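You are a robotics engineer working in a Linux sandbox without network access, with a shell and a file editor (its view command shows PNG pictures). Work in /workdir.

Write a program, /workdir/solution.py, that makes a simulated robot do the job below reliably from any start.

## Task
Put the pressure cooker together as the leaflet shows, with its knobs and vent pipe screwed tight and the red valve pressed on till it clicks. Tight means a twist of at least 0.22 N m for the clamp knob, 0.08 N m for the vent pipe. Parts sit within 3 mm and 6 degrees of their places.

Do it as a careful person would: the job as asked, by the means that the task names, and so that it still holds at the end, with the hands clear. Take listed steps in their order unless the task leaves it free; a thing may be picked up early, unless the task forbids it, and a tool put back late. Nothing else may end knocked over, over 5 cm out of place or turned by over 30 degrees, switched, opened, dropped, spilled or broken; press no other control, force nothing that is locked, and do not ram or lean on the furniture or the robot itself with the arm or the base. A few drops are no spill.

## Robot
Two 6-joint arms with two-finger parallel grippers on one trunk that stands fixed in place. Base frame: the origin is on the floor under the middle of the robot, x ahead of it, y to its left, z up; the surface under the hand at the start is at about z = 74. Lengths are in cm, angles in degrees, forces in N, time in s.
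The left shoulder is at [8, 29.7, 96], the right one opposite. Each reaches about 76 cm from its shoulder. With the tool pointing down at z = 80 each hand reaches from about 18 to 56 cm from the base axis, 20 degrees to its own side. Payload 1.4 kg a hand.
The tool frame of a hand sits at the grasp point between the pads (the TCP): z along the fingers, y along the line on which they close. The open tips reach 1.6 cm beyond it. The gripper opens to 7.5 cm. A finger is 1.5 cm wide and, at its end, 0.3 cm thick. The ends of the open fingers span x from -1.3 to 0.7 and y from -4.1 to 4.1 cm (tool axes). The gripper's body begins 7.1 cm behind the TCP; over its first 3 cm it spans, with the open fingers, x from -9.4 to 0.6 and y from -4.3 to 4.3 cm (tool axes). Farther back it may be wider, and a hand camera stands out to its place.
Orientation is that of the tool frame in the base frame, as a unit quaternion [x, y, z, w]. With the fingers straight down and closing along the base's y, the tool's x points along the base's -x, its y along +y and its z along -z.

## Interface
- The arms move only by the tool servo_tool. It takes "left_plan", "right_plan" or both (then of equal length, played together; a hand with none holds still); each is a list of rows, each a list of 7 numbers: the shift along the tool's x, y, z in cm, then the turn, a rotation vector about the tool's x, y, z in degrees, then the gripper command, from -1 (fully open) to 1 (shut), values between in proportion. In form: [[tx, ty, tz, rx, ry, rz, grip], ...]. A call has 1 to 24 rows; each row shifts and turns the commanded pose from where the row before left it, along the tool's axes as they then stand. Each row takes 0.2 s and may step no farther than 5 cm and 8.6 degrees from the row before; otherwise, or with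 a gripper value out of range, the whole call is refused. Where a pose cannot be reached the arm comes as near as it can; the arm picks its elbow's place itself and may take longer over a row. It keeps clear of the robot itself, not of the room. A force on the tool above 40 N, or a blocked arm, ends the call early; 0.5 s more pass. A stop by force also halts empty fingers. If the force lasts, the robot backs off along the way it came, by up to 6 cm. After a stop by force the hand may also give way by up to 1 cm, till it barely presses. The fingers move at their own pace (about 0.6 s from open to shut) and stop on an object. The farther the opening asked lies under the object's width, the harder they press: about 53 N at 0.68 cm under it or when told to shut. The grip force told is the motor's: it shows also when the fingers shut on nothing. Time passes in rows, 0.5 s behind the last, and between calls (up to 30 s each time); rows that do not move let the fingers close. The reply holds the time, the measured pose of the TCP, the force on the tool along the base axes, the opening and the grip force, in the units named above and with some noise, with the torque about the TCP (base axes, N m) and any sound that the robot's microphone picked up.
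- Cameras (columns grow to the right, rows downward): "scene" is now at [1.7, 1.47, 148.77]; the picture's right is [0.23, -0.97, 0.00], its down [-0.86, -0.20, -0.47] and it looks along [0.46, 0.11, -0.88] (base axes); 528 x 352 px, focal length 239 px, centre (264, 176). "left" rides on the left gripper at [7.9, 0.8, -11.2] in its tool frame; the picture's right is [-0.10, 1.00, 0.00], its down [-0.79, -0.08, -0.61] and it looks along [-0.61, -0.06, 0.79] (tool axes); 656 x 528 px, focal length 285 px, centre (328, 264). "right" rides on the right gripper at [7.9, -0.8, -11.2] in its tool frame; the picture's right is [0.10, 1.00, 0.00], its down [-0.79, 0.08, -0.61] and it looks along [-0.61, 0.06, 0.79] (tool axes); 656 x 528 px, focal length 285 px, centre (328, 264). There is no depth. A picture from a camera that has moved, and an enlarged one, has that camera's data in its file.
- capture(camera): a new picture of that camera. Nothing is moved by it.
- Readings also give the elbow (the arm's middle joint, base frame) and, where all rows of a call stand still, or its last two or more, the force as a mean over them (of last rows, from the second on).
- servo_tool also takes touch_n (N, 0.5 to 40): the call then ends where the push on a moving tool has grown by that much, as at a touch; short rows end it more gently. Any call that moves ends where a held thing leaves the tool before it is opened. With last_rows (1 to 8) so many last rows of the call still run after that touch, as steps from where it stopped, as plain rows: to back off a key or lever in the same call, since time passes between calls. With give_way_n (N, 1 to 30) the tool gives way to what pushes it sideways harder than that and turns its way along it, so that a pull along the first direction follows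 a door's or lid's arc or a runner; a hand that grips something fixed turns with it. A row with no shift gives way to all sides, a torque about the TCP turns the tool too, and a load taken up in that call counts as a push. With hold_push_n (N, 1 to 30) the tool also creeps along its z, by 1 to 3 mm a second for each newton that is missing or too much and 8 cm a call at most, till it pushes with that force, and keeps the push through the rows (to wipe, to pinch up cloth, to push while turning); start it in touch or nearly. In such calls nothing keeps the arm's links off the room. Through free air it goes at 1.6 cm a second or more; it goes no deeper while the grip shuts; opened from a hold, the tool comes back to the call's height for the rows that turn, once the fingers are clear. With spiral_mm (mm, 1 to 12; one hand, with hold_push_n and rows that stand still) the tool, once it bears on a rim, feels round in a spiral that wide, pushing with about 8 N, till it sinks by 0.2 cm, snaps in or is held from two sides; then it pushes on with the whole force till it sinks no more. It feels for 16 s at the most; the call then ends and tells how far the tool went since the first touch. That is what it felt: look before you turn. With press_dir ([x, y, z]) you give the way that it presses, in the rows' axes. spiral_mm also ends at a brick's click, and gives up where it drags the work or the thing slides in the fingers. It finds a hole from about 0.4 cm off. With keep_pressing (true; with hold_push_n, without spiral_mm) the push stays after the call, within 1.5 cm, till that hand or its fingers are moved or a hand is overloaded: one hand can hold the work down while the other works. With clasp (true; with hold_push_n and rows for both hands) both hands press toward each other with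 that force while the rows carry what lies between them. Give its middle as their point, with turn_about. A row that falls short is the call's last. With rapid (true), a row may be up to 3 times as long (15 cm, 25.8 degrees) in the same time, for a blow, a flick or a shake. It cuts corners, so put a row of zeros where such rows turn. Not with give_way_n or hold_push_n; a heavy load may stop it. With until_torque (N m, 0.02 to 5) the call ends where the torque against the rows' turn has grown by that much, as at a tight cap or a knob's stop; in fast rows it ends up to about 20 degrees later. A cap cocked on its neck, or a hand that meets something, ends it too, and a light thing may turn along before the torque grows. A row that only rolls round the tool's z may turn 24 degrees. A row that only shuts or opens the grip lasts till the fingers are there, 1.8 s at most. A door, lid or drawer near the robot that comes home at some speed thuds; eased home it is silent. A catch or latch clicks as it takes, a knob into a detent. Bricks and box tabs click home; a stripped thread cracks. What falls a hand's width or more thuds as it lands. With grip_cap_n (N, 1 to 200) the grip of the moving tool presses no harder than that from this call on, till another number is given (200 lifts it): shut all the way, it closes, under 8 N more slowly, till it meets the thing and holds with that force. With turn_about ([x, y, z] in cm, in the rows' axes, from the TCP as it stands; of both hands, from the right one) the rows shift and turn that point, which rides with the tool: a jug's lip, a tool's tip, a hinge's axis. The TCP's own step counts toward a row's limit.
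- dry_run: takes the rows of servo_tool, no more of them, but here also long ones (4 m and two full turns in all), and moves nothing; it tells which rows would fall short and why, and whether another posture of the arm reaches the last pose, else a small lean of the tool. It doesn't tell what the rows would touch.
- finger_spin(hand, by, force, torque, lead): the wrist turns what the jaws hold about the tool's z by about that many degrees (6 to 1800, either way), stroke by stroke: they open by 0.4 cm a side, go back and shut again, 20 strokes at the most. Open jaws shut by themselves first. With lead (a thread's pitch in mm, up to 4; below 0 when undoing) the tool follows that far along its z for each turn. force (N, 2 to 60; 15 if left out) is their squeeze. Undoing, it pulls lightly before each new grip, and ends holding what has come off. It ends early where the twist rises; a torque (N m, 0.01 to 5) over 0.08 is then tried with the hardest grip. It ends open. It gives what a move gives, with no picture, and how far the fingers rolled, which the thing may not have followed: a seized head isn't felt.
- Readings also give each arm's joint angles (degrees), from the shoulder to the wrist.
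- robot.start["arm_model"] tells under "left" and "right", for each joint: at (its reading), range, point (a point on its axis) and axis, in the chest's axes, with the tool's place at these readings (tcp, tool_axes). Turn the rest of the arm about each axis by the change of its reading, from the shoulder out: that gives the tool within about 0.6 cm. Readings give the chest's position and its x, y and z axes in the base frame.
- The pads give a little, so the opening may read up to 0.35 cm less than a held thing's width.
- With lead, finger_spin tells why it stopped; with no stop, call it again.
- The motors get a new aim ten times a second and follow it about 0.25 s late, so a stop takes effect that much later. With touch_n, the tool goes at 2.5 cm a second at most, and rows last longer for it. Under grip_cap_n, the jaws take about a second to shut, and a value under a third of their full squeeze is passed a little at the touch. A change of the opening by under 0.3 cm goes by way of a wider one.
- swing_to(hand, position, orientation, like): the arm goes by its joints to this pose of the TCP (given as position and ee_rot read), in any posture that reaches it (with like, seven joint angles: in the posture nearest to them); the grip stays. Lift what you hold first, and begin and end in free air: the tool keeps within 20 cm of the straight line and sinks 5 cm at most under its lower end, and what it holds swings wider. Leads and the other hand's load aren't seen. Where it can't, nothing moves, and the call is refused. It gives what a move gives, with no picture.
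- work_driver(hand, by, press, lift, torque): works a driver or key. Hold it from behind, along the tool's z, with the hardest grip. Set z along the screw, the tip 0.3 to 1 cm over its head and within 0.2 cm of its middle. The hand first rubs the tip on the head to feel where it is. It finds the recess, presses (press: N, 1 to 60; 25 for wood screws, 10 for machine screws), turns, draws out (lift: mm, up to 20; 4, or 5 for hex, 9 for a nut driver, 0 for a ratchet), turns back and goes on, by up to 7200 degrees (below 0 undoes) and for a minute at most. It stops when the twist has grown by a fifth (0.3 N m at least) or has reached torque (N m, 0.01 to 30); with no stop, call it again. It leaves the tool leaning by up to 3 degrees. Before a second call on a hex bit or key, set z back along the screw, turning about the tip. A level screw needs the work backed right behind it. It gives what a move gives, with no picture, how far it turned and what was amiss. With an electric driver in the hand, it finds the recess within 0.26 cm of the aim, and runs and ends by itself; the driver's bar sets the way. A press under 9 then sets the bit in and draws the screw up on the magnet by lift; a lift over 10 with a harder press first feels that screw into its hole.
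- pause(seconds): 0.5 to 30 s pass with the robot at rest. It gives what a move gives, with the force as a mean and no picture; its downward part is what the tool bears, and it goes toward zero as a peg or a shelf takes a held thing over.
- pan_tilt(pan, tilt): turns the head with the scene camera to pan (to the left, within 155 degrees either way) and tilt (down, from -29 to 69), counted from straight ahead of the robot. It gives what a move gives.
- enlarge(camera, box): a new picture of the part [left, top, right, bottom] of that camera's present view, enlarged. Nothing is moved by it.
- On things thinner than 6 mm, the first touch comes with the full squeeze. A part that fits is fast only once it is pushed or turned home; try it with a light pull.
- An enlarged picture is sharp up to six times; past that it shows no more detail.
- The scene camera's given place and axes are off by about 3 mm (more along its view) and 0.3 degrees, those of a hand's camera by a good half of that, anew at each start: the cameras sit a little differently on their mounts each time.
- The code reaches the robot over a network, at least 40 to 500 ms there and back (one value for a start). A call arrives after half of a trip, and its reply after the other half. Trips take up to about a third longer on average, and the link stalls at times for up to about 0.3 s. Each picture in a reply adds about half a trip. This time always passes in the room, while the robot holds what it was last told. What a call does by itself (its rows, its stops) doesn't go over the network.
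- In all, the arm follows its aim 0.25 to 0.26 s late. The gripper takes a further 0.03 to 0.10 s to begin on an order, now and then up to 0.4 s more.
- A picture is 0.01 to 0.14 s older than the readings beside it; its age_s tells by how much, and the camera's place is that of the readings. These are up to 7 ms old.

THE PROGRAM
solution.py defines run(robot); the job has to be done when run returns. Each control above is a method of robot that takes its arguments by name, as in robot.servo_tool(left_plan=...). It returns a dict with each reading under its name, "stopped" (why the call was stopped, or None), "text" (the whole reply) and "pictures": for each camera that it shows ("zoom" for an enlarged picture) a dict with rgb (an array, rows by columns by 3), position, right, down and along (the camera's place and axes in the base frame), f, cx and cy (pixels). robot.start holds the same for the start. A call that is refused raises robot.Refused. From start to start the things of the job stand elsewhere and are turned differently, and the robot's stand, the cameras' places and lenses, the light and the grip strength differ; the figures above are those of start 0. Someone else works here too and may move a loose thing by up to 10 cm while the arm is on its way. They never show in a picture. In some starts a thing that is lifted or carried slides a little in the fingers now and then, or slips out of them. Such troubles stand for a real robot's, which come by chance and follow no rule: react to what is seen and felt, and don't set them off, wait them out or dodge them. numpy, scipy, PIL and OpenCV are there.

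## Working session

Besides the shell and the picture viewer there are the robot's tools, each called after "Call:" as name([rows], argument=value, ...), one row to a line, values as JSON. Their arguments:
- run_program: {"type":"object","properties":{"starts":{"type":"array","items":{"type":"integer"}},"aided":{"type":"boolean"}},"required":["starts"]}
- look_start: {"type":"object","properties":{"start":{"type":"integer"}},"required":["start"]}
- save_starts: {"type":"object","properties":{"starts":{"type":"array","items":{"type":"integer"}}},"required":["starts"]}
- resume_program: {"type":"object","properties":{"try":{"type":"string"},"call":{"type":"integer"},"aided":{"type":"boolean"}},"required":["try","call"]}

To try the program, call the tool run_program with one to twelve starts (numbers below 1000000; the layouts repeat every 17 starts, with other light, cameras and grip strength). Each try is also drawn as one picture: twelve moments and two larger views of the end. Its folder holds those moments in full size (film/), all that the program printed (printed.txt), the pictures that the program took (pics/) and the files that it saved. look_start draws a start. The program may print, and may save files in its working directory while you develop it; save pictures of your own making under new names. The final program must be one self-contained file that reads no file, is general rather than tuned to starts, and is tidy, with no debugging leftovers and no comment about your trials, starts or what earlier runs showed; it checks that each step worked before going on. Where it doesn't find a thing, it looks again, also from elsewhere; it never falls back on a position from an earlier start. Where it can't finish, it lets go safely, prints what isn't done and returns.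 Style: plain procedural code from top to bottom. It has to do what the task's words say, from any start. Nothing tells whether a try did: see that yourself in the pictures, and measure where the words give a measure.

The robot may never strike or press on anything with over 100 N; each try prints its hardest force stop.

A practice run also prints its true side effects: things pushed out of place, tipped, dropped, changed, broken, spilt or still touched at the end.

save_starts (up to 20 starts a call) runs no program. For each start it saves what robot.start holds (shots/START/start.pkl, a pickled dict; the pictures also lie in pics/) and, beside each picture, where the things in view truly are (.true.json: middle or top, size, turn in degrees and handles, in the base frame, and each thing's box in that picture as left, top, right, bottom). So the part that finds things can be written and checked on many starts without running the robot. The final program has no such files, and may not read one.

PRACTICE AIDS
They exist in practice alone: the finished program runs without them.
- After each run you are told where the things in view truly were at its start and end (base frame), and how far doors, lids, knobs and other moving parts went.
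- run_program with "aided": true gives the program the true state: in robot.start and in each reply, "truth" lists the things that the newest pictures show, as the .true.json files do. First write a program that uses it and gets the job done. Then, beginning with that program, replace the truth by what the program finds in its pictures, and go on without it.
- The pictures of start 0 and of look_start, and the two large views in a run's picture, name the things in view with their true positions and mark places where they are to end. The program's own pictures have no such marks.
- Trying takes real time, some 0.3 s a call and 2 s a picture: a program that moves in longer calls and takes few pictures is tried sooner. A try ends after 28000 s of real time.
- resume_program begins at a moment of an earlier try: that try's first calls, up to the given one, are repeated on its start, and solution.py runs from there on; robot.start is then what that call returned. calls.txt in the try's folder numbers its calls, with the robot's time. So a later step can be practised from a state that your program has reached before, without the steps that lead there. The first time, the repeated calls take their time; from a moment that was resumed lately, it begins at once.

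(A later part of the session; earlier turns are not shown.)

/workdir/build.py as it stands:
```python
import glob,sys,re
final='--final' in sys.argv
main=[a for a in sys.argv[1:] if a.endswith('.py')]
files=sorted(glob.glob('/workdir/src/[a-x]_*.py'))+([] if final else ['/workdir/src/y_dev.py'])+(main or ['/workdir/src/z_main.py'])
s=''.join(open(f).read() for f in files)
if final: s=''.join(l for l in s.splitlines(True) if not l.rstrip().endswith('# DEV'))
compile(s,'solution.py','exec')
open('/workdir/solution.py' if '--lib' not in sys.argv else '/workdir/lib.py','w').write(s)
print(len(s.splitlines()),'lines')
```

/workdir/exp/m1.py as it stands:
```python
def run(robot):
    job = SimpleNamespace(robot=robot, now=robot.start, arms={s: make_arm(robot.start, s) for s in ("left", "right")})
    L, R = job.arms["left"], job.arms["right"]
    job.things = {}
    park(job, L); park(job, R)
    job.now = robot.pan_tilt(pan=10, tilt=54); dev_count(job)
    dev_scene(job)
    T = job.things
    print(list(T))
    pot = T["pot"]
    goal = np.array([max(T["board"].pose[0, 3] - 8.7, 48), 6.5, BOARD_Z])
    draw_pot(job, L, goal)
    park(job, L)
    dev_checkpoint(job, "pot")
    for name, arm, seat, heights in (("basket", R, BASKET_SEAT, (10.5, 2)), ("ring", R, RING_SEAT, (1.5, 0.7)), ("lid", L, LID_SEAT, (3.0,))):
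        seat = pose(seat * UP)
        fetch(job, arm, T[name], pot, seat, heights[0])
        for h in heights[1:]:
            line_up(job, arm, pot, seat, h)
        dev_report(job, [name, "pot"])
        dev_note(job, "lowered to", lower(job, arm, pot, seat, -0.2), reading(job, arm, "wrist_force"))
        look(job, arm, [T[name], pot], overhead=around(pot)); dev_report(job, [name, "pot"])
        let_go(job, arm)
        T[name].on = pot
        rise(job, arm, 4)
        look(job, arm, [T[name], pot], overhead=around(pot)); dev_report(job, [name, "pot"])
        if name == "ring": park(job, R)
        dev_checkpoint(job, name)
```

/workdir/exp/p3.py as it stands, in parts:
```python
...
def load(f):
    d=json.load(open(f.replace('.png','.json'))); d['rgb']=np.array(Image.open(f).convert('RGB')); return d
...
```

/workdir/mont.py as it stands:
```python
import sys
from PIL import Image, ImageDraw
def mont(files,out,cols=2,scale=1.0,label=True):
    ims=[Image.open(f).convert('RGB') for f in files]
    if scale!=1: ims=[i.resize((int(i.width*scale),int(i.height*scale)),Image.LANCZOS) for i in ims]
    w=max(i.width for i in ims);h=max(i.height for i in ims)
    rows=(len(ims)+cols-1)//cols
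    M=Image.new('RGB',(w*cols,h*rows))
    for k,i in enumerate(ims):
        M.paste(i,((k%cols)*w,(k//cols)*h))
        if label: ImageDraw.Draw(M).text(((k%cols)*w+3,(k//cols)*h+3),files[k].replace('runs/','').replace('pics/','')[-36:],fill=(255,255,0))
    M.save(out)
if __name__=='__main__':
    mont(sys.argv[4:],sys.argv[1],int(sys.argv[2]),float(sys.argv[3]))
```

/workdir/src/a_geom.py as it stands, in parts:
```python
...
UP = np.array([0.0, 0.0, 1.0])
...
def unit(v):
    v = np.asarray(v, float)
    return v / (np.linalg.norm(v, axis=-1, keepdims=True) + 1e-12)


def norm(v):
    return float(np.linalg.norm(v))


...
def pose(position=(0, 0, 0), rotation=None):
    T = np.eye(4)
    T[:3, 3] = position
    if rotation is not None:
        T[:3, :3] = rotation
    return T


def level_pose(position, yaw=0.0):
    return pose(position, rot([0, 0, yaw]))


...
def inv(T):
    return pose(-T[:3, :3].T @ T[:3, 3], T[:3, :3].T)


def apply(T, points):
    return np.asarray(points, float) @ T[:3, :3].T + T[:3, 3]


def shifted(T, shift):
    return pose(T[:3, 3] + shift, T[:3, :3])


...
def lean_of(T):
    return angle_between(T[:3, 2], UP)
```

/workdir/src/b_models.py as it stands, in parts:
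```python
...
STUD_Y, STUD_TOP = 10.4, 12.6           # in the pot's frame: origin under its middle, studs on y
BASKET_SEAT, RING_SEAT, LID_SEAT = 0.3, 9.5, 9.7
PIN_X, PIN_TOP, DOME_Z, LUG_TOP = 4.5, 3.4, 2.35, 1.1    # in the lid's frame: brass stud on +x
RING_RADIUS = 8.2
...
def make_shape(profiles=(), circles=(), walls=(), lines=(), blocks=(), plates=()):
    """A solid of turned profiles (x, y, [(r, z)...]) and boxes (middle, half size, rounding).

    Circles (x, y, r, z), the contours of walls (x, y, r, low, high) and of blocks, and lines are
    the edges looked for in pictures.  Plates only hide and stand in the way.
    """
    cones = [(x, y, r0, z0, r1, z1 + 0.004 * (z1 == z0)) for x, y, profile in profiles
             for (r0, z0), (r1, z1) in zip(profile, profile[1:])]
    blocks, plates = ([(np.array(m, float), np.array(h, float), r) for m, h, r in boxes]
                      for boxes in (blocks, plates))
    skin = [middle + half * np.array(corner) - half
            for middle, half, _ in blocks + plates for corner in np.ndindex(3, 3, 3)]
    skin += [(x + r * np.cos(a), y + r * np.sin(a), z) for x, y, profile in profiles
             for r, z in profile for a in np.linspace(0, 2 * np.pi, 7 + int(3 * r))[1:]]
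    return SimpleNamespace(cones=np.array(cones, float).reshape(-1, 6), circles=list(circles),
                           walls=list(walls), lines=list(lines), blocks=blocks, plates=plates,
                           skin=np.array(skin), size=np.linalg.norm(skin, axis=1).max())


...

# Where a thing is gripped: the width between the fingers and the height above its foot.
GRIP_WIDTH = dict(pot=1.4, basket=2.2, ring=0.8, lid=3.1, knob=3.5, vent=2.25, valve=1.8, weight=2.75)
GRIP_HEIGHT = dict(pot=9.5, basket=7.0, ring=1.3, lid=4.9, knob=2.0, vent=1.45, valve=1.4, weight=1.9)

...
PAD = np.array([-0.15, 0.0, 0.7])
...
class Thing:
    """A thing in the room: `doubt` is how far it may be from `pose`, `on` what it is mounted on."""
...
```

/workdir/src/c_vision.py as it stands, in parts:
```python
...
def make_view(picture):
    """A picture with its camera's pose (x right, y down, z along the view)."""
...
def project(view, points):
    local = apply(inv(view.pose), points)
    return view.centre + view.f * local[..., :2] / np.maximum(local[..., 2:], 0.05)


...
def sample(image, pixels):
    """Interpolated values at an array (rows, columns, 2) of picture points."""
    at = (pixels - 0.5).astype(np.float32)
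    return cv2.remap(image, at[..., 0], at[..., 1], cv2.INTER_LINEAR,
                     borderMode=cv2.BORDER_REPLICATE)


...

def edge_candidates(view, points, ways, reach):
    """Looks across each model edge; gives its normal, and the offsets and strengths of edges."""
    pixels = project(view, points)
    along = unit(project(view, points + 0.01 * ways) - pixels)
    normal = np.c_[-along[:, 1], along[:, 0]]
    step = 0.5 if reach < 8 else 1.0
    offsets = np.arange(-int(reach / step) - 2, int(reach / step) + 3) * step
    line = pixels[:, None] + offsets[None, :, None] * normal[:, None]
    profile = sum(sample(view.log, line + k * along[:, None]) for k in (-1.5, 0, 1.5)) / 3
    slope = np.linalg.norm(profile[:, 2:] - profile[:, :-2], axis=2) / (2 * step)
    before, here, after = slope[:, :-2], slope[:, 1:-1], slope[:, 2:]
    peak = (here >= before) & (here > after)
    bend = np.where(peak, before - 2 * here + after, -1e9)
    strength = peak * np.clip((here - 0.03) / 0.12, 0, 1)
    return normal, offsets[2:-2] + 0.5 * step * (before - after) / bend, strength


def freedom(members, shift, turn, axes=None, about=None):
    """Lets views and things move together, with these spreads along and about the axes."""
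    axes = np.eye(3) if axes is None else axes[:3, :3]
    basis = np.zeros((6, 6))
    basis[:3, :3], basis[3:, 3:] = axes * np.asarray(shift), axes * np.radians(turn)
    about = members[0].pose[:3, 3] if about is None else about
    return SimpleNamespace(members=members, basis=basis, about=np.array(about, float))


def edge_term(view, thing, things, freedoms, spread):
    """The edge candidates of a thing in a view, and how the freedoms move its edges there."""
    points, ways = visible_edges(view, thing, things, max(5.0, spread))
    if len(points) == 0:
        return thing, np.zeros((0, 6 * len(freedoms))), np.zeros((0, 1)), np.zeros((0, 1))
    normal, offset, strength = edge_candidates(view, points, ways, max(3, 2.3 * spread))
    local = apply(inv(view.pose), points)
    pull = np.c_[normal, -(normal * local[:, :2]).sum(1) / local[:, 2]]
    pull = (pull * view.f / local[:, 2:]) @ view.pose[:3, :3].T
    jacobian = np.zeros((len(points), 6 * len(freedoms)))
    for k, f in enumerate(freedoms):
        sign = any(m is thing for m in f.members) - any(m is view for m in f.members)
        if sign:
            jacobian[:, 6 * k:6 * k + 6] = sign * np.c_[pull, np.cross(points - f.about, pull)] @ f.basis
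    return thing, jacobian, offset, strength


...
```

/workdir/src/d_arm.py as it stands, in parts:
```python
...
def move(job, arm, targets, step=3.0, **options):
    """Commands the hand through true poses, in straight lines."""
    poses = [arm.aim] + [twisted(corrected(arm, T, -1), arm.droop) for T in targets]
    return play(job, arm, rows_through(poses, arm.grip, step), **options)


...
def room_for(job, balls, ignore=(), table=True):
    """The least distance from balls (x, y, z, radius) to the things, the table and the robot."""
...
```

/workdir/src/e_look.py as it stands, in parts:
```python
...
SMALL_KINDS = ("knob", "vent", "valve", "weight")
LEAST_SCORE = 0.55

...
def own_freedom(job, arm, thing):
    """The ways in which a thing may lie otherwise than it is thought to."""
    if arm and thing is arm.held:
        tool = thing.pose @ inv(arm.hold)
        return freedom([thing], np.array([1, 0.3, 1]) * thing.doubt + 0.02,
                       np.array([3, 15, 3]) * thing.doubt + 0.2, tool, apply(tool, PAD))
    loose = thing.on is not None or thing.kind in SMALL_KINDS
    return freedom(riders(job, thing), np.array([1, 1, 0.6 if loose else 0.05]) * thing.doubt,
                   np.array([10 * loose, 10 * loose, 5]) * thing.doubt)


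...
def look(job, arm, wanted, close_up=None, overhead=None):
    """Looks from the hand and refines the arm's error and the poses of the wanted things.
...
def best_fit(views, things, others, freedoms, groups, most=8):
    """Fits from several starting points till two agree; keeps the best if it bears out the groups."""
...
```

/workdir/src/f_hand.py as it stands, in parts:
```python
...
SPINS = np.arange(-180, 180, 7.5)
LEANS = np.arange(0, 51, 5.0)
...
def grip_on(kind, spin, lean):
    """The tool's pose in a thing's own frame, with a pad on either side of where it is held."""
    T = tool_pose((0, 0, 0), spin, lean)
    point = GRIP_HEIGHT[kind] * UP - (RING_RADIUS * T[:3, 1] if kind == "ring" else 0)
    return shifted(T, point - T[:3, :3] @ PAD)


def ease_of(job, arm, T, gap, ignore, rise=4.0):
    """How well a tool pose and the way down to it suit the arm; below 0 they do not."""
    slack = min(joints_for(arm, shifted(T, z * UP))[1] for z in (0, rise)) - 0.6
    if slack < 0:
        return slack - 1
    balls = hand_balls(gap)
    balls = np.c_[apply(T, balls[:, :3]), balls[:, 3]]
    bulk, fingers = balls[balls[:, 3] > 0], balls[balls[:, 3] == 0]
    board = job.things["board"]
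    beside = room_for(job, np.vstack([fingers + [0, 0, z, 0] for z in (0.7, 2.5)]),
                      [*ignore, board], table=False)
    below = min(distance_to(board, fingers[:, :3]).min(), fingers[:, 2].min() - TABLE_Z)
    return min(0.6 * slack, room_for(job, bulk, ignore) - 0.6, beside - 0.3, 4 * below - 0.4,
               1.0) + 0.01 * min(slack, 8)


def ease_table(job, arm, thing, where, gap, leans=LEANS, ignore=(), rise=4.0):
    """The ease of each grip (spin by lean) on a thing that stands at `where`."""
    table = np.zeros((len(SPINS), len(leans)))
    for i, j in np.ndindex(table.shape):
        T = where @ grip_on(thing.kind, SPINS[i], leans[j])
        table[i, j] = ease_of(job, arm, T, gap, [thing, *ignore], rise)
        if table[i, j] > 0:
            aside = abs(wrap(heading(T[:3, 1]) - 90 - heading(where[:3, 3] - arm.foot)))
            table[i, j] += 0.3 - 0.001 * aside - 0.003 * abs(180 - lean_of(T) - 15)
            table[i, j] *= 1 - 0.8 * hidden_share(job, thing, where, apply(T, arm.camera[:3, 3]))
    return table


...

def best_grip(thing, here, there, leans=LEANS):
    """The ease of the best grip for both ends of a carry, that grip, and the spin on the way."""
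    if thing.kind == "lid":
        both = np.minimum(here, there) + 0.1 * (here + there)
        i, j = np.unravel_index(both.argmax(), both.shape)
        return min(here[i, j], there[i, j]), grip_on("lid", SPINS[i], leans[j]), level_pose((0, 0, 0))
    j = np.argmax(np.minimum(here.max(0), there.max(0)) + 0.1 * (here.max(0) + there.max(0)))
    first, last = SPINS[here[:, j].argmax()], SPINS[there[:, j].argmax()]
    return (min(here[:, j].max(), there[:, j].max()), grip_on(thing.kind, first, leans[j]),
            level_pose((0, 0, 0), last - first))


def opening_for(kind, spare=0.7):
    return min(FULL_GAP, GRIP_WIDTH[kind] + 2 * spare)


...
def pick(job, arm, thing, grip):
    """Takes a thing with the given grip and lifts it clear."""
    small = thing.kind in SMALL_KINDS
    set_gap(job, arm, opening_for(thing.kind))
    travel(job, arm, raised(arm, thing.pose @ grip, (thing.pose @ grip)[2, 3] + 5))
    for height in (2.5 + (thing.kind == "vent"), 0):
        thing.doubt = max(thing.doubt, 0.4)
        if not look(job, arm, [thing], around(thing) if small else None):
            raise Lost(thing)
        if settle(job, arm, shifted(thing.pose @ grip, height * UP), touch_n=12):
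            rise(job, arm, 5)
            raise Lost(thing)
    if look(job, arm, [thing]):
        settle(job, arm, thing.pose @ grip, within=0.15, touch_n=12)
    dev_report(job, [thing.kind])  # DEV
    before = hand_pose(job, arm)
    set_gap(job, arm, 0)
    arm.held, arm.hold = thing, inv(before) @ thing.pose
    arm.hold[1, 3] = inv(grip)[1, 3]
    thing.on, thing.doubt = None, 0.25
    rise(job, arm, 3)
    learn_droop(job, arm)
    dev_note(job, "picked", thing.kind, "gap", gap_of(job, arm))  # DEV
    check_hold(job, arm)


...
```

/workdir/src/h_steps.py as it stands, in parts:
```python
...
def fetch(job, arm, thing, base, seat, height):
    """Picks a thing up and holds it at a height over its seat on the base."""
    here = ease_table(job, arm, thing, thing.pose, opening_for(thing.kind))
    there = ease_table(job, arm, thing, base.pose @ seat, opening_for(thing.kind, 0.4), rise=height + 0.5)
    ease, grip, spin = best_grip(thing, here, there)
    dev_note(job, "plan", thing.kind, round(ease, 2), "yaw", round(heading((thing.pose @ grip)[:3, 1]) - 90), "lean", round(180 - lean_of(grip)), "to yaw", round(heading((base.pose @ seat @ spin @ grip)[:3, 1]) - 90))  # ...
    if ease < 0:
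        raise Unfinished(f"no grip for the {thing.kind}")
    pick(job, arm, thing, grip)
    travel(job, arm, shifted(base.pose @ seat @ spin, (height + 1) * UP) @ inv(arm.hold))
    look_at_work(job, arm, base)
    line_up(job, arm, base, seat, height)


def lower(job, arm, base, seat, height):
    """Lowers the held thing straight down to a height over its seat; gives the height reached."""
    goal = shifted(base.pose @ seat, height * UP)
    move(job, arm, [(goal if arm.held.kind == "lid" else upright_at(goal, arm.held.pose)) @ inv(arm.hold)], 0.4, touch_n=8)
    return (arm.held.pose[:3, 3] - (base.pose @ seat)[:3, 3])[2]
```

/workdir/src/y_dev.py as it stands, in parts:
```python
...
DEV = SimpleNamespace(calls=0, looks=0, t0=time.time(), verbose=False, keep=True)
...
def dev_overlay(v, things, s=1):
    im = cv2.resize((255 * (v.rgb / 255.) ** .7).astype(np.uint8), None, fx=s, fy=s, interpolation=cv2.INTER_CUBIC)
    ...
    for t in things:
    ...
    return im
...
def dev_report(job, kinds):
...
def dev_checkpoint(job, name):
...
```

Call:
run_program(starts=[4,2], aided=true)

```text
start 4: the program crashed; ended at 109 s after 81 calls; force stops 0; side effects: none; picture: runs/010_start4/film.png
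truly, at the start (base frame, cm): pressure cooker pot middle [51.5, 5.1, 81.5], turned -90.0 degrees; steamer basket middle [40.5, -16.9, 79.1], turned -90.0 degrees; sealing ring middle [57.0, -28.9, 76.4], turned -90.0 degrees; pressure cooker lid middle [56.0, 33.6, 77.9], turned -90.0 degrees; pressure weight middle [30.7, 20.6, 75.4], turned -55.0 degrees; clamp knob middle [35.8, 43.3, 76.5], turned -54.0 degrees; clamp knob middle [33.3, 37.7, 76.5], turned -52.0 degrees; vent pipe middle [31.0, 30.3, 76.0], turned -118.0 degrees; safety valve middle [30.1, 1.2, 75.0], turned -110.0 degrees; draining board middle [49.5, 3.1, 75.0], turned -90.0 degrees
truly, at the end (base frame, cm): pressure cooker pot middle [48.6, 6.2, 81.5], turned -90.0 degrees; steamer basket middle [48.9, 6.4, 79.6], turned -74.0 degrees; sealing ring middle [48.6, 6.3, 85.1], turned -62.0 degrees; pressure cooker lid middle [56.0, 33.6, 77.9], turned -90.0 degrees; pressure weight middle [30.7, 20.6, 75.4], turned -55.0 degrees; clamp knob middle [35.8, 43.3, 76.5], turned -54.0 degrees; clamp knob middle [33.3, 37.7, 76.5], turned -52.0 degrees; vent pipe middle [31.0, 30.3, 76.0], turned -118.0 degrees; safety valve middle [30.1, 1.2, 75.0], turned -110.0 degrees; draining board middle [49.5, 3.1, 75.0], turned -90.0 degrees; cooker leaflet middle [80.3, 1.0, 87.3], turned -87.0 degrees; serving tray middle [-1.4, 85.6, 75.0], turned 0.0 degrees
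-0.12] [-0.09  0.02  0.03] pot:0.81/570 basket:0.83/209 lid:0.74/202 board:0.87/88
[58 76s]   TRUTH pot [48.6, 6.2, 81.5] yaw -90.0 tilt 0 | mine [48.62  6.15 81.51] -90.3 0.0
[58 76s]   TRUTH basket [48.8, 6.4, 79.6] yaw -74.0 tilt 0 | mine [48.96  6.47 79.59] -75.3 0.5
[58 76s] === CHECKPOINT basket
[58 76s] plan ring 0.59 yaw -75 lean 0 to yaw -45
[59 79s] travel [ 49.04 -30.88  83.  ] via 91 lack 0.0
[61 84s] look OK 2 hand [0.48 0.09 0.16] [-0.25 -0.14 -0.17] ring:0.84/391 board:0.87/109
[64 87s] look OK 2 hand [ 0.03  0.19 -0.01] [ 0.13 -0.01  0.04] ring:0.84/411 board:0.86/91
[69 91s] look OK 2 hand [-0.04  0.01 -0.08] [ 0.03  0.14 -0.15] ring:0.82/371 board:0.86/53
[70 93s]   TRUTH ring [57.0, -28.9, 76.4] yaw -90.0 tilt 0 | mine [ 57.02 -28.99  76.41] -90.0 0.0
[72 95s] picked ring gap 0.76
[73 95s] look OK 2 hand [ 0.01  0.06 -0.07] [-0.   -0.05  0.11] ring:0.77/374(0.22) board:0.87/106
[73 95s] hold [-7.79 -1.99  2.22] lean 0.43020822190237595
[73 95s] travel [42.84  0.56 89.43] via 94 lack 0.0
[76 100s] look OK 8 hand [-0.01 -0.04  0.05] [-0.16 -0.31  0.15] pot:0.82/575 basket:0.81/208 ring:0.82/640 valve:0.78/22 board:0.87/141
[76 100s] line_up ring 1.5 miss [-0.31 -0.45  1.45] [-0.37 -0.44  0.  ]
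[79 104s] look OK 8 hand [-0.01  0.01  0.  ] [-0.13 -0.05  0.07] pot:0.80/507 basket:0.80/224 ring:0.84/638 valve:0.73/19 board:0.87/127
[79 104s] line_up ring 1.5 miss [ 0.12 -0.15 -0.12] [-0.09  0.32  0.  ]
[81 109s] call 1 [43.07  0.55 88.63] F [-2.2 -2.3 -0.8] T [ 0.01 -0.01  0.01] gap 0.0 stopped in row 1 (right hand): the held thing left the tool; the commanded pose is now the measured one ['stopped in row 1 (right hand): the held thing left the tool; the commanded pose is now the measured one']
Traceback (most recent call last):
  File "solution.py", line 1165, in run
    fetch(job, arm, T[name], pot, seat, heights[0])
    ~~~~~^^^^^^^^^^^^^^^^^^^^^^^^^^^^^^^^^^^^^^^^^^
  File "solution.py", line 1057, in fetch
    line_up(job, arm, base, seat, height)
    ~~~~~~~^^^^^^^^^^^^^^^^^^^^^^^^^^^^^^
  File "solution.py", line 996, in line_up
    look_at_work(job, arm, base)
    ~~~~~~~~~~~~^^^^^^^^^^^^^^^^
  File "solution.py", line 1003, in look_at_work
    raise Lost(thing)
<run_path>.Lost: <<run_path>.Thing object at 0x7f117d2496d0>

start 2: the program ran to its end; ended at 169 s after 139 calls; force stops 0; side effects: none; picture: runs/010_start2/film.png
truly, at the start (base frame, cm): pressure cooker pot middle [55.0, 1.6, 81.5], turned -90.0 degrees; steamer basket middle [44.0, -20.4, 79.1], turned -90.0 degrees; sealing ring middle [60.5, -32.4, 76.4], turned -90.0 degrees; pressure cooker lid middle [59.5, 30.1, 77.9], turned -90.0 degrees; pressure weight middle [38.3, 36.4, 76.6], turned -122.0 degrees; clamp knob middle [40.0, 43.3, 76.5], turned 18.0 degrees; clamp knob middle [36.3, 21.4, 76.5], turned 50.0 degrees; vent pipe middle [39.4, 15.5, 77.2], turned -22.0 degrees; safety valve middle [37.5, 11.6, 76.1], turned 140.0 degrees; draining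 board middle [53.0, -0.4, 75.0], turned -90.0 degrees
truly, at the end (base frame, cm): pressure cooker pot middle [48.9, 6.0, 81.5], turned -90.0 degrees; sealing ring middle [48.4, 6.4, 85.4], turned -40.0 degrees; pressure cooker lid middle [49.0, 6.1, 88.2], turned -90.0 degrees; pressure weight middle [38.3, 36.4, 76.6], turned -122.0 degrees; clamp knob middle [36.3, 21.4, 76.5], turned 50.0 degrees; vent pipe middle [39.4, 15.5, 77.2], turned -22.0 degrees; safety valve middle [37.5, 11.6, 76.1], turned 140.0 degrees; draining board middle [53.0, -0.4, 75.0], turned -90.0 degrees; cooker leaflet middle [84.2, -4.5, 87.3], turned -90.0 degrees
0
[112 139s] === CHECKPOINT ring
[112 139s] plan lid 1.3 yaw -15 lean 35 to yaw -15
[113 141s] travel [58.99 30.24 85.59] via 0 lack 0.0
[115 145s] look OK 2 hand [-0.07 -0.09  0.32] [-0.48 -0.23 -0.12] lid:0.72/351 board:0.87/112
[117 147s] look OK 2 hand [ 0.    0.17 -0.  ] [-0.11 -0.01  0.18] lid:0.74/373 board:0.87/113
[120 150s] look OK 2 hand [ 0.05 -0.03 -0.02] [-0.11  0.14  0.04] lid:0.72/422 board:0.86/101
[121 151s]   TRUTH lid [59.5, 30.1, 77.9] yaw -90.0 tilt 0 | mine [59.56 30.13 77.95] -90.0 0.0
[123 154s] picked lid gap 3.12
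[124 154s] look OK 2 hand [-0.08 -0.04 -0.15] [-0.08  0.4  -0.02] lid:0.69/418(0.37) board:0.86/88
[124 154s] hold [-0.36  0.31  5.3 ] lean 34.61671408154234
[124 154s] travel [48.59  6.32 94.21] via 97 lack 0.0
[127 158s] look OK 2 hand [-0.19 -0.24 -0.05] [ 0.48  0.01 -0.07] pot:0.78/253 basket:0.73/4 ring:0.69/99 lid:0.76/657(0.31) board:0.87/75
[127 158s] line_up lid 3.0 miss [-0.3   0.11  1.17] [ 1.55  0.31 -0.51]
[132 161s] look OK 2 hand [-0.07  0.04  0.07] [ 0.13  0.17 -0.05] pot:0.77/244 basket:0.55/3 ring:0.74/99 lid:0.75/652(0.12) board:0.87/76
[132 161s] line_up lid 3.0 miss [ 0.02  0.08 -0.03] [0.18 0.09 0.16]
[132 161s]   TRUTH pot [48.9, 6.0, 81.5] yaw -90.0 tilt 0 | mine [48.95  6.09 81.51] -89.9 0.0
[132 161s]   TRUTH lid [49.1, 6.2, 90.5] yaw -90.0 tilt 0 | mine [48.97  6.17 90.63] -89.8 0.2
[133 165s] call 9 [48.47  6.46 90.84] F [-0.6 -0.1 -0.5] T [ 0.04 -0.15 -0.04] gap 3.12 stopped in row 9 (left hand): the force on the tool changed by as much as was asked; the commanded pose now lies on the row's line, as far along as the tool got ["stopped in row 9 (left hand): the force on the tool changed by as much as was asked; the commanded pose now lies on the row's line, as far along as the tool got"]
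[133 165s] lowered to 0.619690561908044 [-0.6 -0.1 -0.5]
[135 165s] look OK 2 hand [-0.06 -0.08  0.13] [-0.01 -0.14  0.09] pot:0.77/220 ring:0.87/42 lid:0.74/575(0.17) board:0.87/167
[135 165s]   TRUTH pot [48.9, 6.0, 81.5] yaw -90.0 tilt 0 | mine [48.96  6.14 81.51] -89.8 0.0
[135 165s]   TRUTH lid [49.0, 6.1, 88.3] yaw -90.0 tilt 0 | mine [48.83  6.09 88.42] -89.8 0.2
[139 168s] look OK 2 hand [ 0.01  0.02 -0.03] [-0.01 -0.04 -0.05] pot:0.80/181 ring:0.88/36 lid:0.75/571(0.15) board:0.86/190
[139 168s]   TRUTH pot [48.9, 6.0, 81.5] yaw -90.0 tilt 0 | mine [48.95  6.06 81.51] -90.0 0.0
[139 168s]   TRUTH lid [49.0, 6.1, 88.2] yaw -90.0 tilt 1 | mine [48.9   6.08 88.3 ] -89.8 0.5
[139 168s] === CHECKPOINT lid
```

```bash
cd /workdir
sed -n '/CHECKPOINT basket/,/CHECKPOINT ring/p' runs/010_start2/printed.txt | cut -c1-200 | tail -32; ls runs/010_start2/looks | grep jpg | tr '\n' ' '
```

```text
[74 104s] call 1 [43.07  0.46 88.25] F [-1.5 -0.5 -0.9] T [-0.03 -0.01 -0.04] gap 0.73  ['right hand out of reach, approached as far as the arm can: row 1 (row 1: joint 4 at its end (1 is at the shoul
[77 105s] look OK 3 hand [ 0.04 -0.08 -0.03] [ 0.2  -0.24 -0.17] pot:0.73/488 basket:0.80/187 ring:0.63/588(0.11) board:0.87/90
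[77 105s] line_up ring 1.5 miss [-0.   -0.02 -0.04] [ 0.39  0.19 -0.  ]
[77 105s] line_up ring 0.7 miss [-0.   -0.02  0.76] [ 0.39  0.19 -0.  ]
[83 110s] look OK 8 hand [-0.08 -0.02 -0.08] [ 0.29 -0.16  0.18] pot:0.66/489 basket:0.80/194 ring:0.61/622(0.43) board:0.85/93
[83 110s] line_up ring 0.7 miss [ 0.02  0.02 -0.72] [-0.04 -0.25 -0.  ]
[88 116s] look OK 2 hand [-0.07  0.   -0.03] [ 0.21 -0.24  0.16] pot:0.73/464 basket:0.78/191 ring:0.58/633(0.16) board:0.86/92
[88 116s] line_up ring 0.7 miss [0.03 0.07 0.04] [ 1.12  0.36 -0.  ]
[92 119s] look OK 2 hand [ 0.06 -0.17 -0.04] [ 0.15 -0.19 -0.12] pot:0.72/446 basket:0.78/204 ring:0.62/627(0.34) board:0.86/88
[92 119s] line_up ring 0.7 miss [ 0.14 -0.12 -0.52] [-0.03 -2.23  0.  ]
[93 121s] call 1 [43.04  0.56 87.68] F [0.5 0.4 0. ] T [-0.02  0.05  0.05] gap 0.73  ['right hand out of reach, approached as far as the arm can: row 1 (row 1: joint 4 at its end (1 is at the shoulder
[94 122s] call 1 [43.05  0.57 87.71] F [0.8 0.7 0.3] T [-0.03  0.04  0.02] gap 0.73  ['right hand out of reach, approached as far as the arm can: row 1 (row 1: joint 4 at its end (1 is at the shoulder
[95 122s] call 1 [42.98  0.48 87.66] F [-0.2  0.1 -1.4] T [-0.05  0.02  0.  ] gap 0.73  ['right hand out of reach, approached as far as the arm can: row 1 (row 1: joint 4 at its end (1 is at the shoul
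[96 123s] call 1 [42.94  0.5  87.75] F [ 0.7  0.9 -0.2] T [-0.04 -0.01  0.02] gap 0.73  ['right hand out of reach, approached as far as the arm can: row 1 (row 1: joint 4 at its end (1 is at the shoul
[98 123s] look OK 2 hand [-0.1  -0.02 -0.08] [ 0.3  -0.15  0.18] pot:0.70/467 basket:0.78/211 ring:0.62/584(0.22) board:0.83/92
[98 123s] line_up ring 0.7 miss [-0.13 -0.17 -0.62] [ 1.56 -1.93  0.  ]
[99 125s] call 1 [42.76  0.39 87.69] F [ 0.  -0.6 -0.1] T [-0.01  0.07  0.02] gap 0.73  ['right hand out of reach, approached as far as the arm can: row 1 (row 1: joint 4 at its end (1 is at the shoul
[100 126s] call 1 [42.7   0.42 87.82] F [1.3 1.4 0.6] T [-0.05  0.    0.01] gap 0.73  ['right hand out of reach, approached as far as the arm can: row 1 (row 1: joint 4 at its end (1 is at the shoulde
[101 127s] call 1 [42.71  0.43 87.83] F [ 2.1  0.5 -0.4] T [-0.03  0.04 -0.01] gap 0.73  ['right hand out of reach, approached as far as the arm can: row 1 (row 1: joint 4 at its end (1 is at the shou
[102 128s] call 1 [42.64  0.35 87.88] F [ 2.3  1.7 -0.5] T [-0.03  0.07 -0.01] gap 0.73  ['right hand out of reach, approached as far as the arm can: row 1 (row 1: joint 4 at its end (1 is at the shou
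[104 128s] look OK 2 hand [ 0.16  0.06 -0.05] [ 0.13  0.22 -0.13] pot:0.69/473 basket:0.82/223 ring:0.63/572(0.18) board:0.84/93
[104 128s]   TRUTH pot [48.9, 6.0, 81.5] yaw -90.0 tilt 0 | mine [48.9   5.98 81.51] -90.0 0.0
[104 128s]   TRUTH ring [48.4, 6.4, 86.2] yaw -40.0 tilt 3 | mine [48.65  5.75 85.24] -45.3 2.2
[105 129s] lowered to 0.3028966022643118 [-0.4  0.8  0.5]
[107 129s] look OK 2 hand [-0.02  0.02  0.02] [ 0.11 -0.11  0.03] pot:0.71/403 basket:0.82/217 ring:0.66/498 board:0.86/212
[107 129s]   TRUTH pot [48.9, 6.0, 81.5] yaw -90.0 tilt 0 | mine [48.89  5.96 81.51] -90.0 0.0
[107 129s]   TRUTH ring [48.4, 6.5, 86.5] yaw -40.0 tilt 3 | mine [48.63  5.79 85.38] -44.9 3.0
[111 132s] look OK 2 hand [0.05 0.02 0.02] [-0.32  0.08  0.02] pot:0.72/486 basket:0.80/195 ring:0.64/511(0.26) board:0.87/239
[111 132s]   TRUTH pot [48.9, 6.0, 81.5] yaw -90.0 tilt 0 | mine [48.95  6.01 81.51] -89.8 0.0
[111 132s]   TRUTH ring [48.4, 6.4, 85.4] yaw -40.0 tilt 2 | mine [48.73  5.74 85.13] -44.8 2.2
[111 132s] travel [ 12.   -55.01 100.99] via 0 lack 0.0
[112 139s] === CHECKPOINT ring
0007_scene.jpg 0011_left.jpg 0013_left.jpg 0019_left.jpg 0023_right.jpg 0025_right.jpg 0027_right.jpg 0031_right.jpg 0034_right.jpg 0039_right.jpg 0043_right.jpg 0046_right.jpg 0050_right.jpg 0053_right.jpg 0056_right.jpg 0059_right.jpg 0063_right.jpg 0064_right.jpg 0067_right.jpg 0073_right.jpg 0077_right.jpg 0083_right.jpg 0088_right.jpg 0092_right.jpg 0098_right.jpg 0104_right.jpg 0107_right.jpg 0111_right.jpg 0115_left.jpg 0117_left.jpg 0120_left.jpg 0124_left.jpg 0127_left.jpg 0132_left.jpg 0135_left.jpg 0139_left.jpg 
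```

```bash
cd /workdir && sed -n '/CHECKPOINT basket/,/CHECKPOINT ring/p' runs/010_start2/printed.txt | cut -c1-200 | head -16; python3 mont.py /tmp/m.png 1 1 runs/010_start2/looks/00{67,77}_right.jpg runs/010_start2/looks/0111_right.jpg
```

```text
[50 73s] === CHECKPOINT basket
[50 73s] plan ring 0.58 yaw -90 lean 0 to yaw -45
[51 76s] travel [ 52.3  -32.25  83.  ] via 91 lack 0.0
[53 81s] look OK 3 hand [-0.21 -0.58 -0.53] [ 0.57 -0.18 -0.03] ring:0.85/404 board:0.86/113
[56 84s] look OK 2 hand [-0.04 -0.09 -0.02] [ 0.26 -0.06 -0.19] ring:0.84/417 board:0.84/97
[59 86s] look OK 2 hand [ 0.01  0.   -0.07] [0.04 0.01 0.02] ring:0.82/380 board:0.87/36
[60 88s]   TRUTH ring [60.5, -32.4, 76.4] yaw -90.0 tilt 0 | mine [ 60.59 -32.39  76.4 ] -90.0 0.0
[62 90s] picked ring gap 0.73
[63 90s] look FAIL 8 hand [-0.03  0.01 -0.07] [-0.02 -0.09 -0.09] ring:0.53/350(0.22) board:0.86/98
[64 90s] look OK 2 hand [-0.04  0.   -0.07] [-0.02 -0.09 -0.1 ] ring:0.56/364(0.40) board:0.86/95
[64 90s] hold [-7.9   0.36  2.45] lean 4.149649303055327
[64 90s] travel [43.08  0.64 89.66] via 94 lack 0.0
[65 95s] call 15 [42.84  0.1  92.15] F [-2.1 -2.3 -1.8] T [-0.01  0.03  0.01] gap 0.73  ['right hand out of reach, approached as far as the arm can: row 15 (row 15: joint 4 at its end (1 is at the sho
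[67 95s] look OK 2 hand [-0.2  -0.13  0.11] [ 0.16 -0.6   0.31] pot:0.77/617 basket:0.77/181 ring:0.58/602(0.34) board:0.87/176
[67 95s] line_up ring 1.5 miss [-0.29 -0.61  4.29] [ 1.71 -3.07  0.  ]
[68 98s] call 3 [42.96  0.44 89.18] F [-1.7 -0.9 -0.9] T [-0.07  0.02  0.02] gap 0.73  ['right hand out of reach, approached as far as the arm can: row 3 (row 3: joint 4 at its end (1 is at the should
```

View /tmp/m.png

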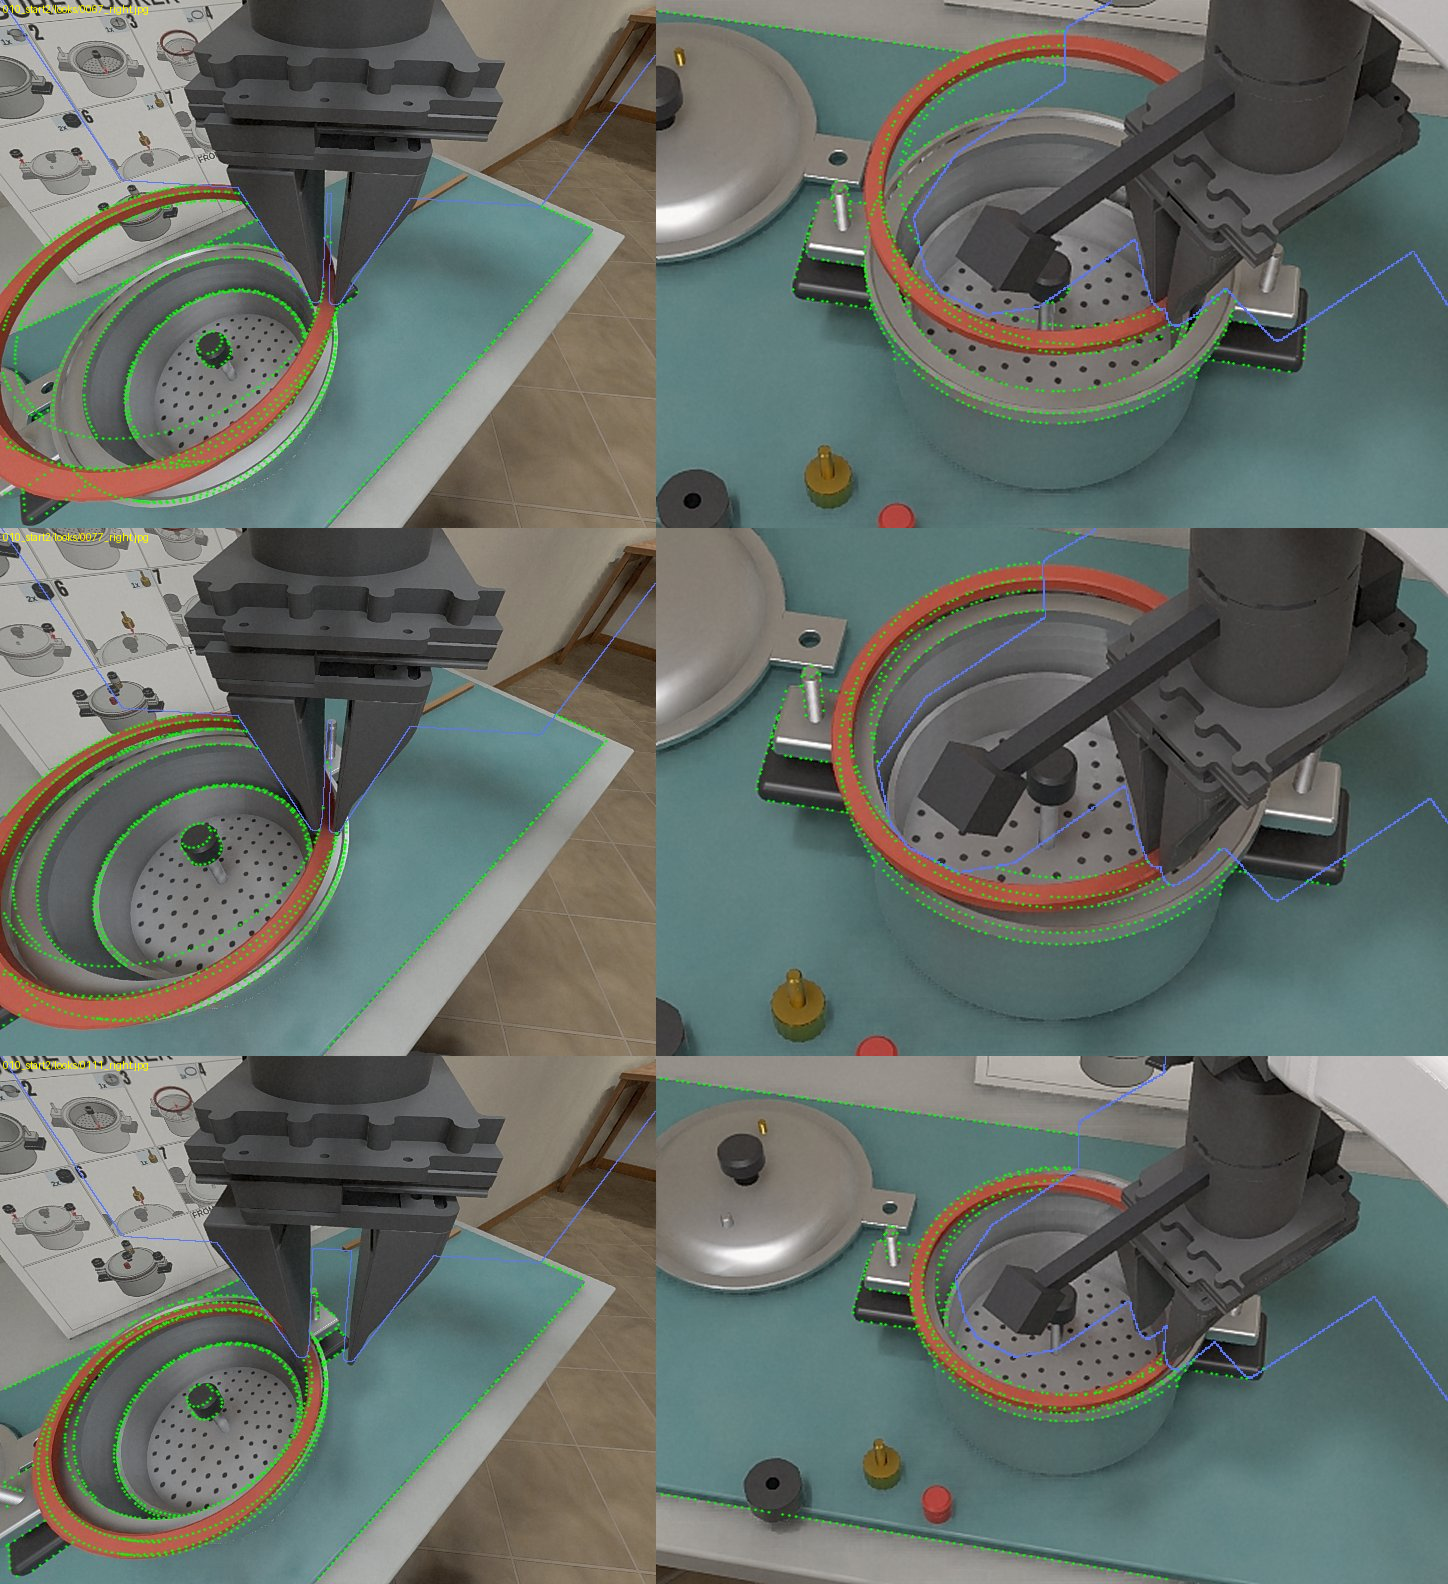

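```bash
cd /workdir && python3 - <<'EOF'
p='/workdir/src/c_vision.py'; s=open(p).read()
a=s.index('def edge_candidates'); b=s.index('def freedom')
s=s[:a]+'''def tinted(kind, log_colours):
    """From 0 to 1: how far these colours may be those of a thing of that kind."""
    weights, least = TINTS[kind]
    return np.clip((log_colours @ np.float32(weights) - least) / 0.12 + 0.5, 0, 1)


def edge_candidates(view, thing, points, ways, reach):
    """Looks across each model edge; gives its normal, and the offsets and strengths of edges.

    For a coloured thing, only edges with its colour on its own side count.
    """
    pixels = project(view, points)
    along = unit(project(view, points + 0.01 * ways) - pixels)
    normal = np.c_[-along[:, 1], along[:, 0]]
    core = apply(inv(thing.pose), points) * [1, 1, 0]
    core = apply(thing.pose, unit(core) * RING_RADIUS * (thing.kind == "ring") + thing.shape.middle)
    inward = project(view, points + 0.01 * (core - points)) - pixels
    normal *= np.where((normal * inward).sum(1) < 0, -1, 1)[:, None]
    step = 0.5 if reach < 8 else 1.0
    offsets = np.arange(-int(reach / step) - 2, int(reach / step) + 5) * step
    line = pixels[:, None] + offsets[None, :, None] * normal[:, None]
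    profile = sum(sample(view.log, line + k * along[:, None]) for k in (-1.5, 0, 1.5)) / 3
    slope = np.linalg.norm(profile[:, 2:-2] - profile[:, :-4], axis=2) / (2 * step)
    before, here, after = slope[:, :-2], slope[:, 1:-1], slope[:, 2:]
    peak = (here >= before) & (here > after)
    bend = np.where(peak, before - 2 * here + after, -1e9)
    strength = peak * np.clip((here - 0.03) / 0.12, 0, 1)
    if thing.kind in TINTS:
        strength = strength * tinted(thing.kind, profile[:, 6:] if step < 1 else profile[:, 4:-2])
    return normal, offsets[2:-4] + 0.5 * step * (before - after) / bend, strength


'''+s[b:]
s=s.replace("edge_candidates(view, points, ways, max","edge_candidates(view, thing, points, ways, max")
open(p,'w').write(s)
p='/workdir/src/b_models.py'; s=open(p).read()
s=s.replace('''skin=np.array(skin), size=np.linalg.norm(skin, axis=1).max())''','''skin=np.array(skin), size=np.linalg.norm(skin, axis=1).max(),
                           middle=(np.min(skin, 0) + np.max(skin, 0))[2] / 2 * UP)''')
s=s.replace('''# Where a thing is gripped''','''# Colours, as weights of the logarithms of red, green and blue and the least sum of these.
TINTS = dict(board=((-1, 1, 0), 0.12), ring=((1, -1, 0), 0.42), valve=((1, -1, 0), 0.42),
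             vent=((0.5, 0.5, -1), 0.35))

# Where a thing is gripped''')
s=s.replace("ring=1.3,","ring=1.0,")
open(p,'w').write(s)
p='/workdir/src/f_hand.py'; s=open(p).read()
s=s.replace('''    return min(0.6 * slack, room_for(job, bulk, ignore) - 0.6, beside - 0.3, 4 * below - 0.4,
               1.0) + 0.01 * min(slack, 8)
''','''    margins = np.array([0.4 * slack, room_for(job, bulk, ignore) - 0.6, beside - 0.3, 4 * below - 0.4])
    return margins.min() if margins.min() < 0 else np.minimum(margins, 1).prod()
''')
s=s.replace('''            table[i, j] += 0.3 - 0.001 * aside - 0.003 * abs(180 - lean_of(T) - 15)
''','''            table[i, j] *= 1 - 0.002 * aside - 0.005 * abs(180 - lean_of(T) - 15)
''')
a=s.index('def best_grip'); b=s.index('def opening_for')
s=s[:a]+'''def best_grip(thing, here, there, leans=LEANS):
    """The ease of the best grip for both ends of a carry, that grip, and the spin on the way."""
    if thing.kind == "lid":
        both = np.where(np.minimum(here, there) > 0, here * there, np.minimum(here, there))
        i, j = np.unravel_index(both.argmax(), both.shape)
        return both[i, j], grip_on("lid", SPINS[i], leans[j]), pose()
    least = np.minimum(here.max(0), there.max(0))
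    both = np.where(least > 0, here.max(0) * there.max(0), least)
    j = both.argmax()
    first, last = SPINS[here[:, j].argmax()], SPINS[there[:, j].argmax()]
    return both[j], grip_on(thing.kind, first, leans[j]), level_pose((0, 0, 0), last - first)


'''+s[b:]
s=s.replace('''    arm.hold[1, 3] = inv(grip)[1, 3]
''','''    arm.hold[1, 3] = inv(grip)[1, 3]
    if thing.kind == "ring":
        arm.hold = inv(shifted(grip, (inv(arm.hold) - grip)[2, 3] * UP))
''')
open(p,'w').write(s)
p='/workdir/src/e_look.py'; s=open(p).read()
s=s.replace("np.array([3, 15, 3]) * thing.doubt + 0.2","np.array([4, 15, 4] if thing.kind != \"ring\" else [10, 15, 10]) * thing.doubt + 0.2")
s=s.replace("LEAST_SCORE = 0.55","LEAST_SCORE = 0.58")
open(p,'w').write(s)
p='/workdir/src/h_steps.py'; s=open(p).read()
s=s.replace("there = ease_table(job, arm, thing, base.pose @ seat,","there = ease_table(job, arm, thing, shifted(base.pose @ seat, 0.6 * UP * (thing.kind == \"ring\")),")
open(p,'w').write(s)
p='/workdir/exp/m1.py'; s=open(p).read()
s=s.replace("(1.5, 0.7)","(1.2,)").replace("lower(job, arm, pot, seat, -0.2)","lower(job, arm, pot, seat, 0.2 if name == 'ring' else -0.2)")
open(p,'w').write(s)
EOF
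python3 build.py --lib; cat > exp/replay.py <<'EOF'
from t_plan import *
import glob,lib
def load_look(f):
    V,TT,truth,tool=pickle.load(open(f,'rb')); views=[]
    for rgb,P,fl,c,h,fine in V:
        v=make_view(dict(rgb=cv2.imdecode(rgb,1),position=P[:3,3],right=P[:3,0],down=P[:3,1],along=P[:3,2],f=fl,cx=c[0],cy=c[1])); v.hidden=cv2.imdecode(h,0); v.fine=fine; views.append(v)
    things=[]
    for kind,P,used,held in TT:
        t=Thing(kind,P); t.used=used; t.held=held; things.append(t)
    return views,things,truth,tool
if __name__=='__main__':
    ims=[]
    for n in (63,67,77,111):
        views,things,truth,tool=load_look(f'/workdir/runs/010_start2/looks/{n:04d}.pkl')
        ring=[t for t in things if t.kind=='ring'][0]; used=[t for t in things if t.used]; p0=ring.pose.copy()
        f=lambda:[freedom([ring],[.25,.1,.25],[2.7,4,2.7],tool,apply(tool,PAD)) if ring.held else freedom([ring],[.3,.3,.2],[3,3,3])]
        ok,_=best_fit(views,used,[t for t in things if not t.used],f,[[ring]])
        print(n,ok,DEV.fit[0],[(t.kind,round(float(t.score),2)) for t in used if t.seen],apply(ring.pose,[0,0,.4]),[o['centre'] for o in truth or [] if 'ring' in o['name']])
        ims.append(dev_overlay(views[0],used)[::-1,::-1])
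    cv2.imwrite('/tmp/m.png',np.vstack([np.hstack(ims[:2]),np.hstack(ims[2:])])[...,::-1])
EOF
cd exp; python3 replay.py
```

```text
1170 lines
63 True 3 [('ring', 0.79), ('board', 0.83)] [ 60.65 -31.71  78.68] [[60.6, -31.7, 78.7]]
67 True 3 [('pot', 0.79), ('basket', 0.82), ('ring', 0.81), ('board', 0.84)] [48.04  6.05 91.22] [[48.4, 6.1, 90.9]]
77 True 3 [('pot', 0.8), ('basket', 0.8), ('ring', 0.8), ('board', 0.76)] [48.35  6.68 86.81] [[48.7, 6.7, 86.5]]
111 True 3 [('pot', 0.77), ('basket', 0.8), ('ring', 0.85), ('board', 0.85)] [48.37  6.37 85.36] [[48.4, 6.4, 85.4]]
```

View /tmp/m.png

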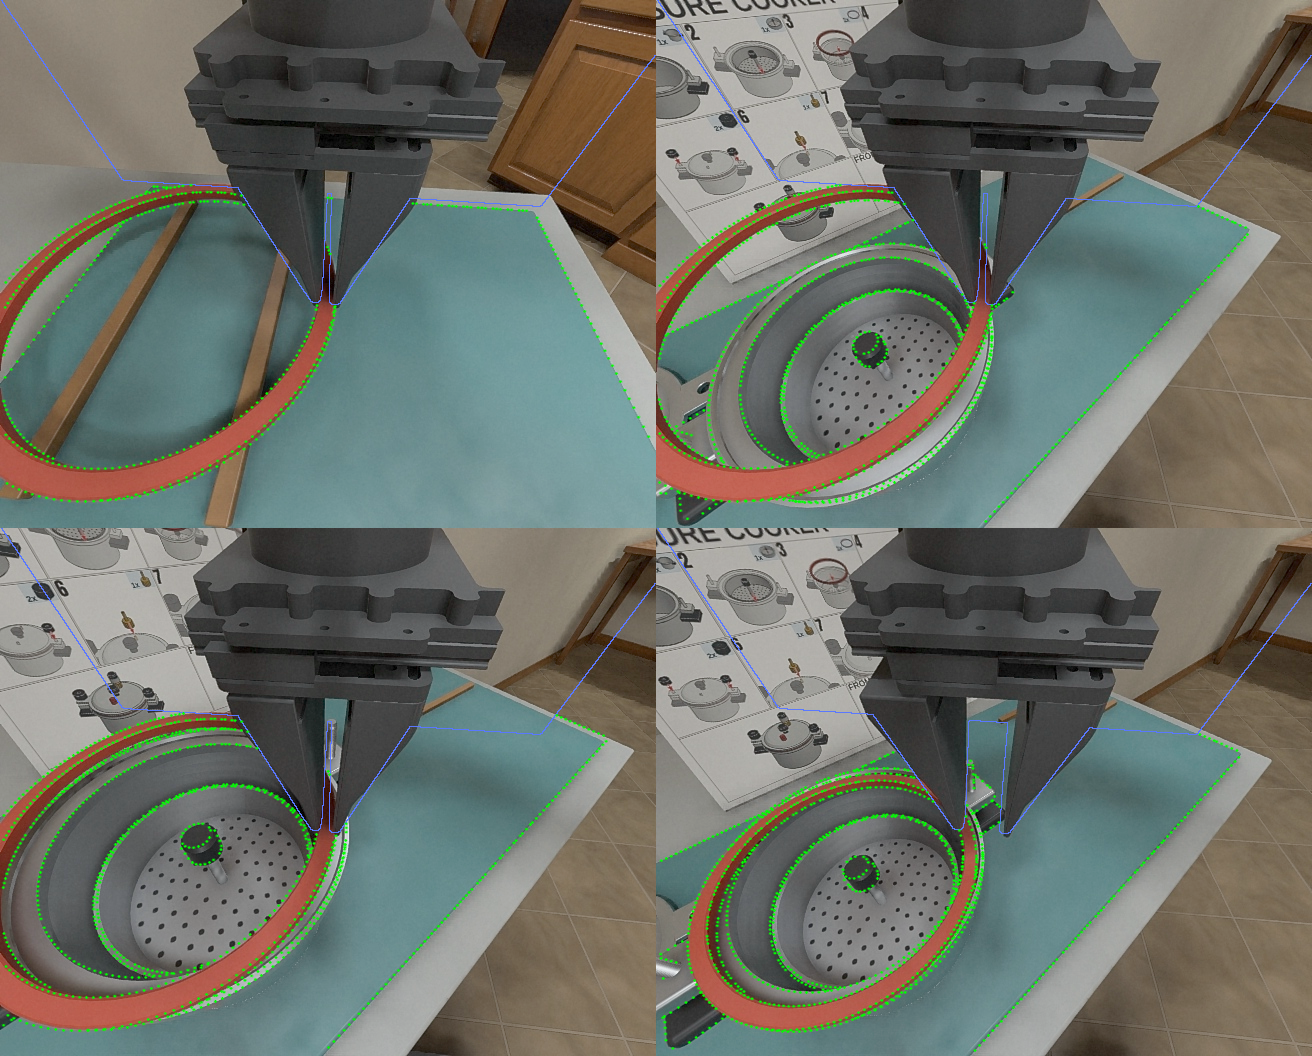

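```bash
cd /workdir && cat >> exp/m1.py <<'EOF'
    lid = T["lid"]
    seat = pose([0, STUD_Y, LID_SEAT + LUG_TOP])
    fetch(job, L, T["knob0"], pot, seat, 2.4)
    dev_report(job, ["knob", "pot"])
    dev_checkpoint(job, "knob")
EOF
python3 build.py exp/m1.py
```

```text
1204 lines
```

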